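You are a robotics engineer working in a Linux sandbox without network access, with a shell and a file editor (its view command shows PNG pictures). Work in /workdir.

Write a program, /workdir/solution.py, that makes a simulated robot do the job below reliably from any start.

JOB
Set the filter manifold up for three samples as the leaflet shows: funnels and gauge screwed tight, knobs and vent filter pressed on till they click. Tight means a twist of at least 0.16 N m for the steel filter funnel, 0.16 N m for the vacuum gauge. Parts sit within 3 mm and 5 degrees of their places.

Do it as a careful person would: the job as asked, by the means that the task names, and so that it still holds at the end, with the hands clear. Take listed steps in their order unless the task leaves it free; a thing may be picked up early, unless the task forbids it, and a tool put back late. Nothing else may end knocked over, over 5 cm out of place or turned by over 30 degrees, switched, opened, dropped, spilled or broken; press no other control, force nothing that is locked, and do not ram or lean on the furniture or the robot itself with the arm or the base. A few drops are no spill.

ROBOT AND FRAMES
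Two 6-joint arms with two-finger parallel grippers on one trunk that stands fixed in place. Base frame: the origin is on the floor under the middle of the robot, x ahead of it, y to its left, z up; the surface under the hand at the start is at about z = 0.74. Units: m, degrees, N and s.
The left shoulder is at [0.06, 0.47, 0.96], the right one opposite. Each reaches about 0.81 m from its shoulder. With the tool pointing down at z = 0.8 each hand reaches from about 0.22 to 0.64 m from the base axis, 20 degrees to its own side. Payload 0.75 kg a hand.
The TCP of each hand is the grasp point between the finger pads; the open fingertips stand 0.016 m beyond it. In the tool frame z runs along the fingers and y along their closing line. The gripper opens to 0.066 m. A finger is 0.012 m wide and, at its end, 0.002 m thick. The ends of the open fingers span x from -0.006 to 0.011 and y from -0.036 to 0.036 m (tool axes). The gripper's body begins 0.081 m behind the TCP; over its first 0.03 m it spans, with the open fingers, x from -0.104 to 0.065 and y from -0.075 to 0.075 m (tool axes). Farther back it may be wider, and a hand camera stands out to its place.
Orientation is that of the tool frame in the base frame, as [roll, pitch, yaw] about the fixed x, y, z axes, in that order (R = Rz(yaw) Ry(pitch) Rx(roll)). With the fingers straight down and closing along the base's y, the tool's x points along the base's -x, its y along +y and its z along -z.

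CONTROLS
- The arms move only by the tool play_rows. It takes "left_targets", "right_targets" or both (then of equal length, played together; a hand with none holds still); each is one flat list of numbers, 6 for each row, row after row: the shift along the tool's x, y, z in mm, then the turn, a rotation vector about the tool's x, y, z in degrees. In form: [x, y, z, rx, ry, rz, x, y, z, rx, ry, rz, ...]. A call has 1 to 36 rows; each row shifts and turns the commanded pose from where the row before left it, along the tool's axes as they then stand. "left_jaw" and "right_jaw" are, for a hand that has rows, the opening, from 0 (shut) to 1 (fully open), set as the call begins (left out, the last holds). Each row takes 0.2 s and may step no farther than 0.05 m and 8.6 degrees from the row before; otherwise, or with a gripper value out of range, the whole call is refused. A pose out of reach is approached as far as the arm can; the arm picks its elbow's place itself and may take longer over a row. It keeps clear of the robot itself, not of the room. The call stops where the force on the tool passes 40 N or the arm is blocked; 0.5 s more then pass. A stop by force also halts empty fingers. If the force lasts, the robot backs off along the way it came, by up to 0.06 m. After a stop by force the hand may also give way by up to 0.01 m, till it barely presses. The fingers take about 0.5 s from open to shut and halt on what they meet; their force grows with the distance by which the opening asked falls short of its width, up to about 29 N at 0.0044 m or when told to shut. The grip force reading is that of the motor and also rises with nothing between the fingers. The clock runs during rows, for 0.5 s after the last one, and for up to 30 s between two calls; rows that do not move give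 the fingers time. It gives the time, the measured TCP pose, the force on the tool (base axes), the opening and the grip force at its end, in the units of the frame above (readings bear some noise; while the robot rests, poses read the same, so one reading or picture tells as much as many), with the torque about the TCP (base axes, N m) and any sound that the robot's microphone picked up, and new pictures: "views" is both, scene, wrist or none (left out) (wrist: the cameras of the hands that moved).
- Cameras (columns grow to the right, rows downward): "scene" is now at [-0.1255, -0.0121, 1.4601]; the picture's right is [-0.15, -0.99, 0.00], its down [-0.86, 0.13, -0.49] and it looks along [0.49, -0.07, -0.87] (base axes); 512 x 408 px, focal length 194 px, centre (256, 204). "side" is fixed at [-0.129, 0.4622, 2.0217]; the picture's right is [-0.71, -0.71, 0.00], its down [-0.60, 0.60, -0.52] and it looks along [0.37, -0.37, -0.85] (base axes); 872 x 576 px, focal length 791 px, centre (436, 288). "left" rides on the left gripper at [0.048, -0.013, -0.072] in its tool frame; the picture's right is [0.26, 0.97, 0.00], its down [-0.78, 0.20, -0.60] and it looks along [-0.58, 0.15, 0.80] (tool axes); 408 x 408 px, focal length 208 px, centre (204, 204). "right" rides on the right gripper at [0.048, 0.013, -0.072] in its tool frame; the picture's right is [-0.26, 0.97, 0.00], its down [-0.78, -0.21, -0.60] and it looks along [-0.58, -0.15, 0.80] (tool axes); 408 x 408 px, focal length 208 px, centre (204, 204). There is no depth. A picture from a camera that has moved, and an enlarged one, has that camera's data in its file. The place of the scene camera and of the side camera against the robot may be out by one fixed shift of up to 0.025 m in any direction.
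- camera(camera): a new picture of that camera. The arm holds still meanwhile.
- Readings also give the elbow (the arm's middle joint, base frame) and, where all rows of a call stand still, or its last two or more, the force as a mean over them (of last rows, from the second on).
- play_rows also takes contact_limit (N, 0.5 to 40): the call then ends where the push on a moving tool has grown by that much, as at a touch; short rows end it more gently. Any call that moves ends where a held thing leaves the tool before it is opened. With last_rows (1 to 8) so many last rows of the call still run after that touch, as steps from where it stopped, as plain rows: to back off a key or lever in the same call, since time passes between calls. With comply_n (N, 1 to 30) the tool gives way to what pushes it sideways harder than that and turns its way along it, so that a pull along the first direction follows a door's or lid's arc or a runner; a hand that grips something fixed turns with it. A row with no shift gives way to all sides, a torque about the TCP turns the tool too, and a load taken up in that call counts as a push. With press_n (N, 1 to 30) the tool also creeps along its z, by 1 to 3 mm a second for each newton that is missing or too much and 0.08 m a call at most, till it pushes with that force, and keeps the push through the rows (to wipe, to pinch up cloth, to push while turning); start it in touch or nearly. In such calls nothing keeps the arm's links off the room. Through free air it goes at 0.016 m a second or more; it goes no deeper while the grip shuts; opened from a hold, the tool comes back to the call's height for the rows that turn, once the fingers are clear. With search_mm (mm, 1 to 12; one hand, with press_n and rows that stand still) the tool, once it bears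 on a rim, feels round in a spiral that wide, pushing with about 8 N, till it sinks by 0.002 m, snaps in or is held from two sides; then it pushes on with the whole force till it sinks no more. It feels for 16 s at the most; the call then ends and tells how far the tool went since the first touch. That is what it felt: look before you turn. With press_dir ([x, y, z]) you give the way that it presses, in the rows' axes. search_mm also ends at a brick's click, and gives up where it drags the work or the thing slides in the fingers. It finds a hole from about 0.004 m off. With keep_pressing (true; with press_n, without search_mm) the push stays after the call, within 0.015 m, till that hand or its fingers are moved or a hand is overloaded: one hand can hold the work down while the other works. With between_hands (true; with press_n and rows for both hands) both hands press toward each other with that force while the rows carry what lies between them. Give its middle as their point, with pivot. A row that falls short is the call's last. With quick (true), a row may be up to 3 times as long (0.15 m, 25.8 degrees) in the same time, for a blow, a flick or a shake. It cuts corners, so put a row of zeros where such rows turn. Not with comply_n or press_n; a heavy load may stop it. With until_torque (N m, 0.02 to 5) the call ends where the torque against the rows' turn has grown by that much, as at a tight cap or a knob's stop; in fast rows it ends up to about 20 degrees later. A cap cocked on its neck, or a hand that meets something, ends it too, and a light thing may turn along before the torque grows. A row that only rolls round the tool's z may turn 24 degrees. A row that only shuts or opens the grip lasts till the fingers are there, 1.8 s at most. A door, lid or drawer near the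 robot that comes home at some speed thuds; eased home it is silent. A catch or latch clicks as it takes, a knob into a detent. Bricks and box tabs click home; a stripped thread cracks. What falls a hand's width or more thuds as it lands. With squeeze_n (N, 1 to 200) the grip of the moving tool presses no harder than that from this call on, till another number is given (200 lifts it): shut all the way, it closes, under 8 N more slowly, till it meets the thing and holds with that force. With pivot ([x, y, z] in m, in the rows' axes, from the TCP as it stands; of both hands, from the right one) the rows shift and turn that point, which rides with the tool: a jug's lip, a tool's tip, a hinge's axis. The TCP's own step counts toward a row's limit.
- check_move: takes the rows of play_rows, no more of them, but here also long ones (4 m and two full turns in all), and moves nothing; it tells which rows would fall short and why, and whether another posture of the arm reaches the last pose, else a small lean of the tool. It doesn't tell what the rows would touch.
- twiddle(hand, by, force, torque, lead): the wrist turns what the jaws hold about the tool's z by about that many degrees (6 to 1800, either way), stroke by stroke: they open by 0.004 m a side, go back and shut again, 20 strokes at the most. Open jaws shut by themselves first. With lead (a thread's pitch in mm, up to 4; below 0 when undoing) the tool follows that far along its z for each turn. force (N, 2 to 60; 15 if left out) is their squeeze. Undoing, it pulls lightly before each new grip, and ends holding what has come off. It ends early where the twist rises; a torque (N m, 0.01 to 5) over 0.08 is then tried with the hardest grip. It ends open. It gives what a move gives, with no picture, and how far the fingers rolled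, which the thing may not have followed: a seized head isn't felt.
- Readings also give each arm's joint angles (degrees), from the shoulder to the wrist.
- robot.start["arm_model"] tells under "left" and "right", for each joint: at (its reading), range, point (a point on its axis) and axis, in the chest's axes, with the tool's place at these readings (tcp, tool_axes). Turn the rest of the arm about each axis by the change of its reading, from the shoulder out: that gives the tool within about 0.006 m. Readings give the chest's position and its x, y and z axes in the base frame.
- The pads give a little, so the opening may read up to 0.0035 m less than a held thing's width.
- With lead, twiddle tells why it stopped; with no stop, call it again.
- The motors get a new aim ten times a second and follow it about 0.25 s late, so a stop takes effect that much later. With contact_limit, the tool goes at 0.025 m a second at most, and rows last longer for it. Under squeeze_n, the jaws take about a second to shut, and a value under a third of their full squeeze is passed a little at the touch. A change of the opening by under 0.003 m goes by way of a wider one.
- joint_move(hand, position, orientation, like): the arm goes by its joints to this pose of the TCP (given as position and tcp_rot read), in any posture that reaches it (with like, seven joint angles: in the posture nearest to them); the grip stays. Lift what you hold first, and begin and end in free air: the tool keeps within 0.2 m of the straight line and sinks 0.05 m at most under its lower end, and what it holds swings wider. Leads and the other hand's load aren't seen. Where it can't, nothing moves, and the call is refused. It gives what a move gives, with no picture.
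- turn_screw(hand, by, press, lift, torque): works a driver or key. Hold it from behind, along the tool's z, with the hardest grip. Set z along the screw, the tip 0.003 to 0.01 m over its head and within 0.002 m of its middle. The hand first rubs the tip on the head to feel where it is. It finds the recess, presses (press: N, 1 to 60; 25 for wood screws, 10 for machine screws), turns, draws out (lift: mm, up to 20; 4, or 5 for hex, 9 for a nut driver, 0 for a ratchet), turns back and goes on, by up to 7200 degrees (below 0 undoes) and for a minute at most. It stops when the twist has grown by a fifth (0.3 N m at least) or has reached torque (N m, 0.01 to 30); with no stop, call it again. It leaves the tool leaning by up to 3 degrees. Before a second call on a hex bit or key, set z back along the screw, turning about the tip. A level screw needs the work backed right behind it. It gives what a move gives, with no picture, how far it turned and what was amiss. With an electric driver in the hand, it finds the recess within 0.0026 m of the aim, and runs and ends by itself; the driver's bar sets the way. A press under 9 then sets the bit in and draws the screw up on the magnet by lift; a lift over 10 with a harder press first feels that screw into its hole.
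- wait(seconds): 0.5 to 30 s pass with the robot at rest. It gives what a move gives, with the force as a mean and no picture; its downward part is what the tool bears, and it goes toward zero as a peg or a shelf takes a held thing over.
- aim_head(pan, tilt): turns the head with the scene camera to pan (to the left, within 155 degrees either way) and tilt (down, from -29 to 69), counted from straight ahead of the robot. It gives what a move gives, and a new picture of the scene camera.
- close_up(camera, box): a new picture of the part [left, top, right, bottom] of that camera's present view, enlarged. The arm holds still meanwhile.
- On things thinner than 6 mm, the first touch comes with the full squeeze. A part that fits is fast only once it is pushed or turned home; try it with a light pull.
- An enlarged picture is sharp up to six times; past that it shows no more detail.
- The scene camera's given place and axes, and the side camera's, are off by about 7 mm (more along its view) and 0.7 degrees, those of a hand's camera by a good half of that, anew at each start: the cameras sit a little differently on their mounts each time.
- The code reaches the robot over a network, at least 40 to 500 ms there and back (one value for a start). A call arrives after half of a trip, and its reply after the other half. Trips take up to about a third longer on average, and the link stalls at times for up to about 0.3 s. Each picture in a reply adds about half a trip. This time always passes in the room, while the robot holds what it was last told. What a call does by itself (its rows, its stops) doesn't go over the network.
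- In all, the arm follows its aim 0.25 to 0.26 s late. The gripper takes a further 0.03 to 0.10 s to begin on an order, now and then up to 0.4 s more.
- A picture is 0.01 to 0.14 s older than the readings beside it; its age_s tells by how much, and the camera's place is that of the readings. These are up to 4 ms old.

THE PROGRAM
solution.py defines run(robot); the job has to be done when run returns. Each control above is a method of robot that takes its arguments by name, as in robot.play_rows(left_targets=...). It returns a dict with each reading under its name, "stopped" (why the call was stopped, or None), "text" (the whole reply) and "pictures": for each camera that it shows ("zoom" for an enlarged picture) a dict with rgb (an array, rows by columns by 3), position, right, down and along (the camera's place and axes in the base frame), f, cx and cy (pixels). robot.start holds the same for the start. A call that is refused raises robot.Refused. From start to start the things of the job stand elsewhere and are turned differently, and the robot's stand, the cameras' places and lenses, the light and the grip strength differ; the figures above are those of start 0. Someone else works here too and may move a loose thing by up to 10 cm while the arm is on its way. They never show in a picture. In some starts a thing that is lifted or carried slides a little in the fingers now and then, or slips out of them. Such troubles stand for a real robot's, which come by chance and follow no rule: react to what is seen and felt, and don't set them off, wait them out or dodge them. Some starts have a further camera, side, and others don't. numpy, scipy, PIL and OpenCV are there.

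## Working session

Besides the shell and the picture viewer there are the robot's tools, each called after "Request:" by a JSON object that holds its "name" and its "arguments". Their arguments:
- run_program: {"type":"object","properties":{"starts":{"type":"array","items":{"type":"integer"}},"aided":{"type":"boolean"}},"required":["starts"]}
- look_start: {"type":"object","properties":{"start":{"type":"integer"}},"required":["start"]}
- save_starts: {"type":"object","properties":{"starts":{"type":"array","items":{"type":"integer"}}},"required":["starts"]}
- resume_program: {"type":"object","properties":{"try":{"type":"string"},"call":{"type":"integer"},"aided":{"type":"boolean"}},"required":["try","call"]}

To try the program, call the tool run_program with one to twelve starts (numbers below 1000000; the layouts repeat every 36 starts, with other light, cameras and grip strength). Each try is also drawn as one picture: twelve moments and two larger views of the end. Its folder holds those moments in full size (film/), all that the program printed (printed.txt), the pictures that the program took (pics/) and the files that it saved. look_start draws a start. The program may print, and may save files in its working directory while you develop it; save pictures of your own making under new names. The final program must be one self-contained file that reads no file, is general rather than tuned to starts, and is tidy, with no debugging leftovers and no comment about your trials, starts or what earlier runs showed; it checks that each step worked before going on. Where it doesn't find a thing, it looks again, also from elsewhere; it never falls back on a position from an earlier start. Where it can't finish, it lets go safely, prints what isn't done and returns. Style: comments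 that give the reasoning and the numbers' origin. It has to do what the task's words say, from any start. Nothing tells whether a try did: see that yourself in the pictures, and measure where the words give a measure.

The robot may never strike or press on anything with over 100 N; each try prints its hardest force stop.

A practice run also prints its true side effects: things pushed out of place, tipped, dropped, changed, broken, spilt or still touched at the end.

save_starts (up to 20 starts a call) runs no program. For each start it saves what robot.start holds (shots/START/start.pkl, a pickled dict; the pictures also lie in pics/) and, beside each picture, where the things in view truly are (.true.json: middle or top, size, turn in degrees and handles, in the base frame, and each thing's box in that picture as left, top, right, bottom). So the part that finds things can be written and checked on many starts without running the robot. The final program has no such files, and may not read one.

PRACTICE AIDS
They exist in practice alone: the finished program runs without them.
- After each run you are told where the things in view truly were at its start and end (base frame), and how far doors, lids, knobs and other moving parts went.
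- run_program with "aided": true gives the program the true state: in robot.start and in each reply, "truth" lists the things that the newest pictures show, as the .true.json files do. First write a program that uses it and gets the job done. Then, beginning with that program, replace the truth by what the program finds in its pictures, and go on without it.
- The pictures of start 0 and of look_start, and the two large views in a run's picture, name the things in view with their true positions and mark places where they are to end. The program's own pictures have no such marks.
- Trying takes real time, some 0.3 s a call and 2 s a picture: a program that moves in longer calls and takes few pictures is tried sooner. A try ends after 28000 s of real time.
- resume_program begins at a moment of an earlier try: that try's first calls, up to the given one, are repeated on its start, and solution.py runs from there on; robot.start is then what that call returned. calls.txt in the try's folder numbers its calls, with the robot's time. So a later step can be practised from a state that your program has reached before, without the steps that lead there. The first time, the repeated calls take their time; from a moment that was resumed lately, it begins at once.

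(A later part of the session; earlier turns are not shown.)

```bash
cd /workdir; sed -n 261,490p src/70_job.py; cat src/90_run.py
```

```text
        off the edge and are within easy reach, about 0.5 m, for the hands of both grips."""
        bench, posts = self.bench, self.bench.posts(but=part)
        xs = np.arange(bench.edge + 0.04, bench.manifold[0, 3] + 0.16, 0.01)
        spots = np.array(list(product(xs, bench.manifold[1, 3] + np.arange(-0.45, 0.45, 0.01), [TABLE])))
        room = (cdist(spots[:, :2], posts[:, :2]) - posts[:, 2]).min(1) - part.kind.radius
        first, second = [norm(spots[:, :2] - grip.arm.shoulder[:2], axis=1) for grip in (take, put)]
        worth = np.minimum(room, 0.1 if part.fallen else 0.05)
        worth -= 0.4 * np.maximum(bench.edge + 0.08 - spots[:, 0], 0)
        worth -= np.maximum(second - 0.54, 0) + 0.1 * abs(first - 0.5)
        worth -= np.maximum(first - 0.56 - HAND * np.sin(np.radians(abs(take.tilt))), 0) / 2
        worth[room < 0.015] = -np.inf
        while np.isfinite(worth.max()):
            spot = spots[worth.argmax()]
            worth[norm(spots - spot, axis=1) < 0.06] = -np.inf
            yield spot

    def via(self, part, takes, T, puts):
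        """The way to get from one of the takes to one of the puts by putting the
        part down at T in between, as (cost, take, put, T); or None."""
        there = self.grips_at(part, T)
        first, second = cheapest(transfers(takes, there)), cheapest(transfers(there, puts))
        return first and second and (first[0] + second[0], *first[1:], T)

    def relay(self, part, takes, puts):
        """The best of three such ways over free spots of the table."""
        spots = self.spots(part, cheapest(takes), cheapest(puts))
        return cheapest(islice(filter(None, (self.via(part, takes, pose(spot), puts) for spot in spots)), 3))

    def stand_up(self, part, takes):
        """The next move that rights a fallen part. The wrist can swing it upright
        only from some headings; from the others, it is laid round first."""
        ways = []
        for spot in islice(self.spots(part, cheapest(takes), cheapest(takes)), 6):
            upright = self.grips_at(part, pose(spot))
            ways += [(*way, pose(spot)) for way in transfers(takes, upright)]
            ways += [self.via(part, takes, part.kind.resting(spot, 90, heading), upright)
                     for heading in range(0, 360, 30)]
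        return cheapest(filter(None, ways))

    def plan(self, kind, puts):
        """Which part to take, and how: (cost, take, put, spot, part). With a
        spot, it is to be put down there for the other hand or a better grip."""
        found = []
        for part in self.bench.loose:
            if part.kind is kind and (takes := self.varied(self.grips_at(part, part.pose))):
                if part.fallen:
                    way = self.stand_up(part, takes)
                else:
                    found += [(*way, None, part) for way in transfers(takes, puts)]
                    # A relay adds two grips, of which each costs 1.6 at the least.
                    direct = found and cheapest(found)[0] <= cheapest(takes).cost + cheapest(puts).cost + 3.2
                    way = None if direct else self.relay(part, takes, puts)
                if way:
                    found.append((*way, part))
        if not found:
            raise Trouble(f"no {kind.name} is in sight and in reach")
        return cheapest(found)

    # ---- Taking and putting down

    def fetch(self, seat):
        """Gets a part for a seat into a hand that can fit it; gives the grip for that.
        Righting a part and handing it over take four moves at the most."""
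        puts = self.puts(seat)
        for _ in range(5):
            _, take, put, spot, part = self.plan(seat.kind, puts)
            self.pick(part, take)
            if spot is None:
                return self.best_view(take.arm, seat)
            self.put_down(take.arm, spot, put.yaw)
        raise Trouble(f"the {seat.kind.name} does not get within reach")

    def pick(self, part, grip):
        arm, kind = grip.arm, part.kind
        self.tried.append(grip)
        held = grip_pose(kind, grip.tilt)

        def grasp(height):
            return raised(tool_for(part.pose, grip.yaw, held), height)

        clear = depth(kind, grasp(0), held)
        self.travel(arm, arm.joints(grasp(clear + 0.02)), open_for(kind))
        self.sight_part(arm, part, tries=30, least=0.45)
        arm.follow(arm.line(grasp(clear + 8 * MM)) + arm.line(grasp(4 * MM), grasp(clear + 8 * MM)))
        # The second look is in the hand's shadow, where fewer edges show.
        self.sight_part(arm, part, tries=6, least=0.37)
        arm.steer(grasp(0), within=(1.5, 1))
        arm.held = inv(arm.tool) @ tool_for(part.pose, grip.yaw, HERE)
        arm.held[1, 3] = 0  # the fingers centre it
        arm.jaws(0)
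        arm.load, arm.grip = part, grip
        if not arm.grips(kind):
            self.let_go(arm)
            raise Trouble(f"the fingers missed the {kind.name}")
        self.bench.loose.remove(part)

    def put_down(self, arm, spot, yaw):
        part = arm.load
        self.travel(arm, arm.joints(tool_for(raised(spot, HOVER), yaw, arm.held)))
        self.sight_load(arm, arm.view())
        # The soft joints turn 2 mm too deep into a light touch.
        arm.move(tool_for(raised(spot, -2 * MM), yaw, arm.held), free=False)
        self.let_go(arm)
        part.pose = spot
        self.bench.loose.append(part)

    def put_aside(self, arm):
        """Lets a load down on a free spot by touch, since it may have slid by any amount."""
        try:
            arm.relax()
            if arm.opening > arm.load.kind.width / 2:
                way = self.relay(arm.load, [arm.grip], [arm.grip])
                put, spot = way[2:] if way else (arm.grip, arm.load.pose)
                self.travel(arm, arm.joints(tool_for(raised(spot, HOVER), put.yaw, arm.held)))
                arm.press(3, rows=10)
        finally:
            self.let_go(arm)

    @staticmethod
    def let_go(arm):
        """Opens the fingers and lifts them 15 mm clear of the part."""
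        kind = arm.load.kind
        arm.jaws(open_for(kind))
        arm.load = None
        arm.follow(lifted(arm, arm.q, arm.tool[2, 3] + depth(kind, arm.tool, arm.held) + 0.015), free=False)

    # ---- Fitting

    def offset(self, arm, seat):
        """Where the load is, counted from its seat."""
        return (inv(self.bench.place(seat)) @ arm.tool @ arm.held)[:3, 3]

    def lower(self, arm, seat, yaw):
        """Lines the load up over its seat by sight and lets it down. Load and manifold are found
        in one picture, so that the camera's errors cancel. If it lands on a rim, it is lifted again."""
        def goal(height):
            return tool_for(raised(self.bench.place(seat), height), yaw, arm.held)

        def look():
            view = arm.view()
            self.sight_load(arm, view)
            self.sight_manifold(arm, view)

        self.travel(arm, arm.joints(goal(seat.entry + HOVER)))
        for _ in range(3):
            look()
            arm.move(goal(seat.entry + 5 * MM))
            look()
            arm.steer(goal(seat.entry + 1.5 * MM), within=(0.9, 2))
            if seat.entry - seat.thread > 0.015:
                # On a funnel's long way down, the hand is lined up once more.
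                arm.steer(goal(seat.thread + 5 * MM), within=(1, 2.5), free=False)
            if seat.kind.fixing == "laid":
                arm.steer(goal(0), within=(0.8, 1.2), free=False)
            else:
                arm.move(goal(seat.thread - 2 * MM), free=False)
            if self.offset(arm, seat)[2] > seat.thread + 1.5 * MM:
                # A light push tells a rim from joints that merely stick.
                arm.press(5, rows=6)
            if self.offset(arm, seat)[2] < seat.thread + 2 * MM:
                return
            arm.move(goal(seat.entry + 0.012), free=False)
        raise Trouble(f"the {seat.kind.name} does not go onto its seat")

    @staticmethod
    def press_home(arm, seat):
        """Pushes ever harder till the click. A part may have clicked home unheard; then it
        resists a light pull, and does so twice running, as sticking joints seldom do."""
        resisted = 0
        for newtons in (9, 13, 16, 16):
            arm.press(newtons, rows=5)
            if arm.click == "snap" or resisted == 2:
                return
            home = arm.tool
            arm.move(raised(home, 4 * MM), free=False)
            resisted = resisted + 1 if arm.tool[2, 3] < home[2, 3] + 1.5 * MM else 0
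            arm.move(home, free=False)
        raise Trouble(f"the {seat.kind.name} does not click home")

    def screw_home(self, arm, seat, grip, begun):
        """Turns the load clockwise, stroke by stroke, till it is tight. The turn is
        about the thread's own axis, so that a tilted hand can do it too."""
        kind, axis = seat.kind, self.bench.place(seat)
        free = grips([arm], kind, axis, self.bench.posts(), seat.thread + 5 * MM, [grip.tilt])
        low, high = stroke(free, grip)
        yaw, whole = grip.yaw, 360 * kind.turns
        to_go = whole * np.clip(self.offset(arm, seat)[2] / seat.thread, 0, 1) if begun else whole

        def at(angle, left, lower=0):
            return tool_for(raised(axis, seat.thread * max(left, 0) / whole - lower), angle, arm.held)

        def turn_by(degrees, **options):
            """Bears down by 2 mm to keep the thread engaged; gives the degrees that the hand has turned."""
            steps = np.linspace(0, degrees, 2 + int(degrees / 7.1))[1:]
            aims, _ = arm.leads([arm.joints(at(yaw - step, to_go - step, 2 * MM)) for step in steps])
            arm.rows(aims[1:], **options)
            return -np.degrees(to_step(inv(at(yaw, 0) @ arm.held) @ arm.tool @ arm.held)[5])

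        arm.jaws(0, TURNING_GRIP)
        firm = 0  # the steps since the twist has passed FIRM
        for _ in range(300):
            if yaw - low < 7:
                arm.jaws(open_for(kind))
                arm.held = grip_pose(kind, grip.tilt)
                arm.follow([arm.joints(at(angle, to_go)) for angle in np.linspace(yaw, high, 60)])
                yaw = high
                arm.jaws(0, TURNING_GRIP)
            # Two turns too many mean that the thread has not caught.
            if to_go < -720 or not arm.grips(kind):
                break
            # A stop on torque comes up to 20 degrees late, so the end is felt for in single rows.
            if begun or firm or to_go < 40 or arm.reply["stopped"]:
                turned = turn_by(7)
            else:
                turned = turn_by(min(yaw - low, to_go - 28, 160), until_torque=FIRM)
            yaw, to_go = yaw - turned, to_go - turned
            # On a part that turns no more, the fingers slip or walk off sideways and drag the manifold.
            walked = norm(self.offset(arm, seat)[:2]) > 4 * MM
            firm = firm + 1 if arm.twist > FIRM or (firm and (walked or to_go < 40)) else 0
            if (firm >= 2 and (walked or arm.twist > HARD)) or (firm >= 5 and arm.twist > FIRM):
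                arm.relax()
                return
        raise Trouble(f"the {kind.name} does not get tight")


def run(robot):
    job = Job(robot)
    try:
        job.assemble()
    except Exception as trouble:  # whatever it is, the hands must still let go safely
        print(f"Giving up: {trouble}.")
    job.clear_hands()
    missing = Counter(seat.kind.name for seat in SEATS[len(job.bench.filled):])
    if missing:
        print("Not fitted:", ", ".join(f"{count} x {name}" for name, count in missing.items()))
    else:
        print("The manifold is set up for three samples.")
```

```bash
cd /workdir; cmp solution.py /tmp/final_v2.py && echo same; cat dev/harness.py; echo ------; cat dev/replay.py; echo -----; cat dev/mont.py; echo ----; cat dev/lib.py | head -40
```

```text
same

import pickle,traceback,time as _time,sys
np.set_printoptions(precision=1,suppress=True,linewidth=200)
U=np.array([1e3,1e3,1e3,57.3,57.3,57.3]);I=np.eye(4)
LOG=[];DATA=[];KINDS=(KNOB, GAUGE, VENT, SUPPORT, HOLDER, RING, FUNNEL, LID)
class Spy:
    def __init__(s,robot): s._r=robot;s.start=robot.start;s.Refused=robot.Refused;s.n=0;s.t=0;s.truth=None
    def __getattr__(s,name):
        if name.startswith('_'): raise AttributeError(name)
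        def call(**kw):
            r=getattr(s._r,name)(**kw);s.n+=1;s.t=r.get('t',s.t);s.truth=r.get('truth')
            LOG.append((name,kw,{k:v for k,v in r.items() if k!='pictures'}))
            odd=[l for l in r['text'].split('\n') if not l.startswith(('t:','left_','right_','chest','head','right joints','left joints','stops so far','force stops so far'))]
            if name not in('camera','close_up','aim_head') and (odd or r['stopped']): print('   #%d t=%.0f %s:'%(s.n,s.t,name),r['stopped'] and 'STOP','|'.join(odd)[:400])
            return r
        return call
_run=run
def run(robot):
    global SPY
    SPY=Spy(robot);t0=_time.time()
    try: experiment(SPY)
    except BaseException: print('CRASH');traceback.print_exc(file=sys.stdout)
    print('real',round(_time.time()-t0),'cpu',round(_time.process_time()),'robot',SPY.t,'calls',SPY.n)
    pickle.dump((LOG,DATA),open('log.pkl','wb'))
    print('\n'*3000)
def short(k): return 'vent' if k is VENT else k.name.split()[-1]
_fit=fit
def fit(view,things,guess,cov,screens=(),tries=0):
    f=_fit(view,things,guess,cov,screens,tries)
    who=sys._getframe(1).f_code.co_name
    if who in('standing','fallen','follow_manifold','find_manifold','<listcomp>'): return f
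    if who=='sight': who=sys._getframe(2).f_code.co_name
    if who=='look' and sys._getframe(2).f_code.co_name=='sight_seat': who='inspect' if tries<10 else 'perched'
    name=next((short(k) for k in KINDS if k.shape is things[0][0]),'')
    d=to_step(inv(guess)@f.T)*U
    print('   #%d fit %s %s sh %.2f n %d sur %.1f'%(SPY.n,who,name,f.share,f.count,f.surprise),d.round(1))
    DATA.append(('fit',SPY.n,who,name,guess,cov,tuple(f)))
    if not hasattr(view,'im'): view.im=cv2.resize(view.rgb[:,:,::-1],None,fx=2,fy=2,interpolation=cv2.INTER_CUBIC);view.k=0;view.n=SPY.n
    p,w=outline(view,things,f.T,screens)
    if len(p):
        at,n=view.trace(f.T,p,w)
        for a,k in zip(at,view.edge_offsets(at,n,2)): cv2.circle(view.im,tuple(np.rint(((a+.5)*2-.5)*16).astype(int)),16,(0,255,0) if abs(k)<.8 else (255,0,255),-1,cv2.LINE_8,4)
    view.k+=1;cv2.putText(view.im,'%s %s %.2f'%(who,name,f.share),(150,30*view.k),0,.9,(0,255,255),2)
    cv2.imwrite('f%04d.jpg'%view.n,view.im)
    return f
def say(job,arm,tag,seat=None):
    r=arm.reply;s=arm.side
    print('#%d t=%.0f %s'%(SPY.n,SPY.t,tag),'off %s lean %.1f'%(job.offset(arm,seat)*1e3,lean(arm.tool@arm.held)) if seat else arm.tool[:3,3]*1e3,'w %.1f g %.0f'%(arm.opening*1e3,r[s+'_grasp_force']),'F',r[s+'_wrist_force'],'tw %.2f'%arm.twist)
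def true_near(p,n=1):
    for t in sorted(SPY.truth or [],key=lambda t:norm(t['centre']-p))[:n]: print('   TRUE',t['name'],t['centre'],'tilt',t['tilt'],'yaw',t['yaw'],t['foot_top_z'])
def after(cls,name,fn):
    old=getattr(cls,name)
    if isinstance(cls.__dict__[name],staticmethod): old=(lambda f:lambda self,*a,**k:f(*a,**k))(old)
    def new(*a,**k):
        r=old(*a,**k);fn(r,*a,**k);return r
    setattr(cls,name,new)
def save(job,name):
    b=job.bench;S=SEATS
    pickle.dump(dict(arms=[{k:v for k,v in a.__dict__.items() if k not in('robot','reply','load','grip','last_view')}|dict(load=a.load and KINDS.index(a.load.kind)) for a in job.arms],
      bench={k:v for k,v in b.__dict__.items() if k not in('robot','loose','filled','overview','unchecked','looks','found')},ov={k:getattr(b.overview,k) for k in('f','centre','size','told')},
      loose=[(KINDS.index(p.kind),p.pose) for p in b.loose],filled=[next(i for i,s in enumerate(S) if s.kind is f.kind and np.allclose(s.pose[:2],f.pose[:2])) for f in b.filled]),open(name+'.pkl','wb'))
def restore(robot,blob):
    import base64,zlib
    d=pickle.loads(zlib.decompress(base64.b64decode(blob)));job=Job(robot);S=SEATS
    for a,s in zip(job.arms,d['arms']):
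        a.__dict__.update(s);a.load=None if s['load'] is None else Part(KINDS[s['load']],I)
    b=job.bench;b.__dict__.update(d['bench']);b.overview=View.__new__(View);b.overview.__dict__.update(d['ov'])
    b.loose=[Part(KINDS[k],T) for k,T in d['loose']];b.filled=[S[i] for i in d['filled']]
    return job
after(Job,'plan',lambda r,job,kind,puts:print('#%d t=%.0f PLAN %s cost %.1f %s%d yaw %d->%d'%(SPY.n,SPY.t,short(kind),r[0],r[1].arm.side[0].upper(),r[1].tilt,r[1].yaw,r[2].yaw),r[4].pose[:2,3]*1e3,'' if r[3] is None else 'via %s'%(r[3][:2,3]*1e3),'\n   FALLEN %.0f -> %.0f'%(lean(r[4].pose),lean(r[3])) if r[4].fallen else ''))
after(Job,'lower',lambda r,job,arm,seat,yaw:say(job,arm,'LOWERED '+short(seat.kind),seat))
after(Job,'press_home',lambda r,job,arm,seat:say(job,arm,'PRESSED '+arm.heard,seat))
after(Job,'best_view',lambda r,*a:print('   PLAN view yaw %d cost %.1f'%(r.yaw,r.cost)))
after(Bench,'take_stock',lambda r,*a:r and print('#%d missing'%SPY.n,[short(k) for k in r.elements()]))
after(Job,'screw_home',lambda r,job,arm,seat,grip,begun:say(job,arm,'SCREWED',seat))

def before(cls,name,fn):
    old=getattr(cls,name)
    def new(*a,**k):
        fn(*a,**k);return old(*a,**k)
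    setattr(cls,name,new)
def _clear(job):
    e=sys.exc_info()[1]
    if e: print('#%d t=%.0f CLEAR'%(SPY.n,SPY.t),[(a.side[0],(a.tool[:3,3]*1e3).round().tolist(),round(a.opening*1e3,1)) for a in job.arms if a.load])
before(Job,'clear_hands',_clear)
def _tilted(*a):
    SPY.camera(camera='scene')
    for t in SPY.truth or []:
        if t['tilt']>4: print('   TILTED',t['name'],t['centre'],t['tilt'])
before(Job,'survey',_tilted)
before(Job,'install',lambda job,seat:save(job,'s%04d'%SPY.n))
_asm=Job.assemble
def _assemble(job):
    try: _asm(job)
    except Trouble: raise
    except Exception: print('CRASH');traceback.print_exc(file=sys.stdout);raise
Job.assemble=_assemble
_paint=paint_share
def paint_share(view,kind,T,screens):
    r=_paint(view,kind,T,screens)
    if sys._getframe(1).f_code.co_name=='sight_seat': print('   fit paint',short(kind),r);DATA.append(('paint',SPY.n,short(kind),r))
    return r
------
from lib import *
class Done(BaseException): pass
class Fake:
    class Refused(Exception): pass
    def __init__(s,d):
        s.LOG,_=pickle.load(open(d+'/log.pkl','rb'));s.P=pics(d,s.LOG);s.n=0;s.t=0;s.truth=None
        f='/workdir/shots/%s/start.pkl'%d.split('start')[-1]
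        s.start=pickle.load(open(f,'rb')) if os.path.exists(f) else dict(s.LOG[0][2])
        s.start['pictures']={k:pic(d+'/pics/000_%s.png'%k) for k in('left','right','scene')}
    def __getattr__(s,name):
        def call(**kw):
            while s.n<len(s.LOG) and s.LOG[s.n][0]=='camera' and s.LOG[s.n][1]['camera']=='scene': s.n+=1
            if s.n>=len(s.LOG) or s.LOG[s.n][0]!=name: raise Done(s.n)
            r=dict(s.LOG[s.n][2]);s.n+=1
            if s.n in s.P: r['pictures']={s.P[s.n].split('_')[-1][:-4]:pic(s.P[s.n])}
            return r
        return call
def short(k): return 'vent' if k is VENT else k.name.split()[-1]
def dump(b,name):
    pickle.dump(dict(M=b.manifold,cam=b.camera,walls=b.walls,filled=len(b.filled),looks=[(dict(rgb=v.rgb,f=v.f,cx=v.centre[0]+.5,cy=v.centre[1]+.5,right=X,down=Y,along=Z,position=Z),c,k[-1][1] if len(k)>len(b.filled)+1 else None) for v,c,k in b.looks]),open('/workdir/dev/looks/'+name+'.pkl','wb'))
if __name__=='__main__':
    os.makedirs('/workdir/dev/looks',exist_ok=True)
    exec(open(sys.argv[1]).read())
    def _tilted(): pass
    old=Bench.find_fallen
    def new(b):
        if len(b.looks)>6: dump(b,'%s_%d'%(os.path.basename(d),SPY.n))
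        old(b)
    Bench.find_fallen=new
    for d in sys.argv[2:]:
        SPY=Fake(d)
        try: experiment(SPY)
        except Done as e: print('diverged',e)
-----
import sys,cv2,numpy as np,os
def mont(ims,cols,out,w=None,names=None):
    ims=[cv2.imread(i) if isinstance(i,str) else i.copy() for i in ims]
    w=w or ims[0].shape[1]
    ims=[cv2.resize(i,(w,int(round(i.shape[0]*w/i.shape[1]))),interpolation=cv2.INTER_AREA if w<i.shape[1] else cv2.INTER_CUBIC) for i in ims]
    h=max(i.shape[0] for i in ims);rows=-(-len(ims)//cols)
    M=np.zeros((rows*h,cols*w,3),np.uint8)
    for k,i in enumerate(ims):
        if names: cv2.putText(i,str(names[k]),(3,14),0,.45,(0,255,255),1)
        M[k//cols*h:k//cols*h+i.shape[0],k%cols*w:k%cols*w+w]=i
    cv2.imwrite(out,M)
if __name__=='__main__':
    fs=sys.argv[4:]
    mont(fs,int(sys.argv[2]),sys.argv[1],int(sys.argv[3]),[os.path.basename(f)[:-4] for f in fs])
----
import os
os.environ['OMP_NUM_THREADS']=os.environ['OPENBLAS_NUM_THREADS']='1'
import glob,pickle,sys,os,time,json
for _f in sorted(glob.glob(os.environ.get('SRC','/workdir/src')+'/[0-8]*.py')): exec(compile(open(_f).read(),_f,'exec'))
sys.path.insert(0,'/workdir/dev')
from mont import mont
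np.set_printoptions(precision=4,suppress=True,linewidth=200)
def draw(view,items,sc=2,im=None):
    """items: (things,T,screens)"""
    if im is None: im=cv2.resize(view.rgb[:,:,::-1],None,fx=sc,fy=sc,interpolation=cv2.INTER_CUBIC)
    for things,T,screens in items:
        p,w=outline(view,things,T,screens)
        if not len(p): continue
        at,n=view.trace(T,p,w);m=view.edge_offsets(at,n,2)
        for a,k in zip(at,m):
            cv2.circle(im,tuple(np.rint(((a+.5)*sc-.5)*16).astype(int)),10,(0,255,0) if abs(k)<.8 else (255,0,255),-1,cv2.LINE_8,4)
    return im
I=np.eye(4)

def tcp(r,side): return pose(r[side+'_position'],Rotation.from_euler('xyz',r[side+'_tcp_rot'],degrees=True).as_matrix())
U=np.array([1e3,1e3,1e3,57.3,57.3,57.3])
def pics(d,LOG):
    fs=[f for f in sorted(glob.glob(d+'/pics/*.png'),key=lambda f:int(os.path.basename(f).split('_')[0])) if not os.path.basename(f).startswith('000')]
    ns=[i+1 for i,(n,kw,r) in enumerate(LOG) if n in('camera','close_up','aim_head')]
    if len(fs)!=len(ns): print('pics',len(fs),len(ns))
    return dict(zip(ns,fs))
def pic(f):
    j=json.load(open(f[:-4]+'.json'));j['rgb']=cv2.imread(f)[:,:,::-1].copy();return j
KINDS=(KNOB, GAUGE, VENT, SUPPORT, HOLDER, RING, FUNNEL, LID)
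```

```bash
cd /workdir; head -c 600 runs/036_start1030/calls.txt; echo; grep -n "left the tool" runs/036_start1030/calls.txt runs/036_start1031/calls.txt | cut -c1-260; ls runs/036_start1030/pics | grep png | tr '\n' ' '; echo; ls runs/036_start1031/pics | grep png | tail -110 | tr '\n' ' '
```

```text
1 1.8 s joint_move
2 4.6 s joint_move
3 5.9 s aim_head
4 6.2 s close_up
5 6.5 s close_up
6 6.7 s close_up
7 7.0 s close_up
8 7.3 s close_up
9 7.6 s close_up
10 37.6 s play_rows
11 37.8 s camera
12 52.5 s play_rows
13 58.7 s play_rows
14 58.9 s camera
15 73.0 s play_rows
16 73.2 s camera
17 79.0 s play_rows
18 79.2 s camera
19 85.2 s play_rows
20 85.4 s camera
21 94.0 s play_rows
22 98.8 s play_rows
23 98.9 s camera
24 104.1 s play_rows
25 104.3 s camera
26 110.5 s play_rows
27 116.2 s play_rows
28 116.4 s camera
29 122.2 s play_rows
30 122.4 s camera
31 128.9 s play_rows
32 129.1 s camera
33 1
000_left.png 000_right.png 000_scene.png 000_side.png 003_scene.png 004_zoom.png 005_zoom.png 006_zoom.png 007_zoom.png 008_zoom.png 009_zoom.png 012_left.png 017_right.png 020_right.png 023_right.png 026_right.png 030_left.png 033_left.png 037_right.png 040_right.png 043_right.png 045_right.png 051_right.png 053_right.png 061_right.png 065_right.png 067_right.png 079_zoom.png 080_zoom.png 081_zoom.png 082_zoom.png 083_zoom.png 084_zoom.png 087_right.png 089_right.png 092_right.png 096_left.png 098_left.png 102_right.png 104_right.png 107_right.png 109_right.png 113_right.png 116_right.png 126_right.png 129_right.png 131_right.png 135_right.png 137_right.png 153_right.png 157_left.png 159_zoom.png 160_zoom.png 161_zoom.png 162_zoom.png 163_zoom.png 164_zoom.png 167_right.png 169_right.png 171_right.png 175_left.png 177_left.png 180_right.png 183_right.png 186_zoom.png 187_zoom.png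 188_zoom.png 189_zoom.png 190_zoom.png 191_zoom.png 193_right.png 195_right.png 197_right.png 201_left.png 203_left.png 206_right.png 208_right.png 211_zoom.png 212_zoom.png 213_zoom.png 214_zoom.png 215_zoom.png 216_zoom.png 218_right.png 220_right.png 222_right.png 226_left.png 228_left.png 231_right.png 233_right.png 236_zoom.png 237_zoom.png 238_zoom.png 239_zoom.png 240_zoom.png 241_zoom.png 243_right.png 245_right.png 247_right.png 251_left.png 253_left.png 256_right.png 258_right.png 261_zoom.png 262_zoom.png 263_zoom.png 264_zoom.png 265_zoom.png 266_zoom.png 268_right.png 270_right.png 272_right.png 275_left.png 278_left.png 281_right.png 283_right.png 286_zoom.png 287_zoom.png 288_zoom.png 289_zoom.png 290_zoom.png 291_zoom.png 293_right.png 295_right.png 297_right.png 300_left.png 303_left.png 306_right.png 308_right.png 
454_right.png 456_right.png 458_right.png 464_right.png 466_right.png 472_right.png 474_right.png 476_right.png 480_right.png 482_right.png 488_right.png 490_right.png 492_right.png 497_right.png 499_right.png 540_right.png 544_left.png 546_left.png 552_left.png 559_right.png 561_right.png 568_right.png 570_right.png 603_right.png 606_left.png 608_left.png 617_zoom.png 618_zoom.png 619_zoom.png 620_zoom.png 621_zoom.png 622_zoom.png 624_right.png 626_right.png 628_right.png 630_right.png 633_left.png 635_left.png 639_right.png 641_right.png 643_zoom.png 644_zoom.png 645_zoom.png 646_zoom.png 647_zoom.png 648_zoom.png 650_right.png 652_right.png 654_right.png 656_right.png 660_left.png 662_left.png 665_right.png 667_right.png 669_zoom.png 670_zoom.png 671_zoom.png 672_zoom.png 673_zoom.png 674_zoom.png 676_right.png 679_right.png 681_right.png 683_right.png 686_left.png 688_left.png 691_right.png 693_right.png 695_zoom.png 696_zoom.png 697_zoom.png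 698_zoom.png 699_zoom.png 700_zoom.png 703_right.png 705_right.png 707_right.png 709_right.png 712_left.png 714_left.png 717_right.png 719_right.png 721_zoom.png 722_zoom.png 723_zoom.png 724_zoom.png 725_zoom.png 726_zoom.png 729_right.png 731_right.png 733_right.png 735_right.png 738_left.png 740_left.png 743_right.png 745_right.png 748_zoom.png 749_zoom.png 750_zoom.png 751_zoom.png 752_zoom.png 753_zoom.png 755_right.png 757_right.png 759_right.png 761_right.png 764_left.png 766_left.png 769_right.png 771_right.png 
```

```bash
cd /workdir/runs/036_start1030/pics; python /workdir/dev/mont.py /tmp/a.png 3 500 004_zoom.png 007_zoom.png 008_zoom.png 079_zoom.png 082_zoom.png 083_zoom.png 159_zoom.png 162_zoom.png 163_zoom.png; python /workdir/dev/mont.py /tmp/b.png 3 460 153_right.png 157_left.png 180_right.png 206_right.png 231_right.png 177_left.png
```

```text
(no output)
```

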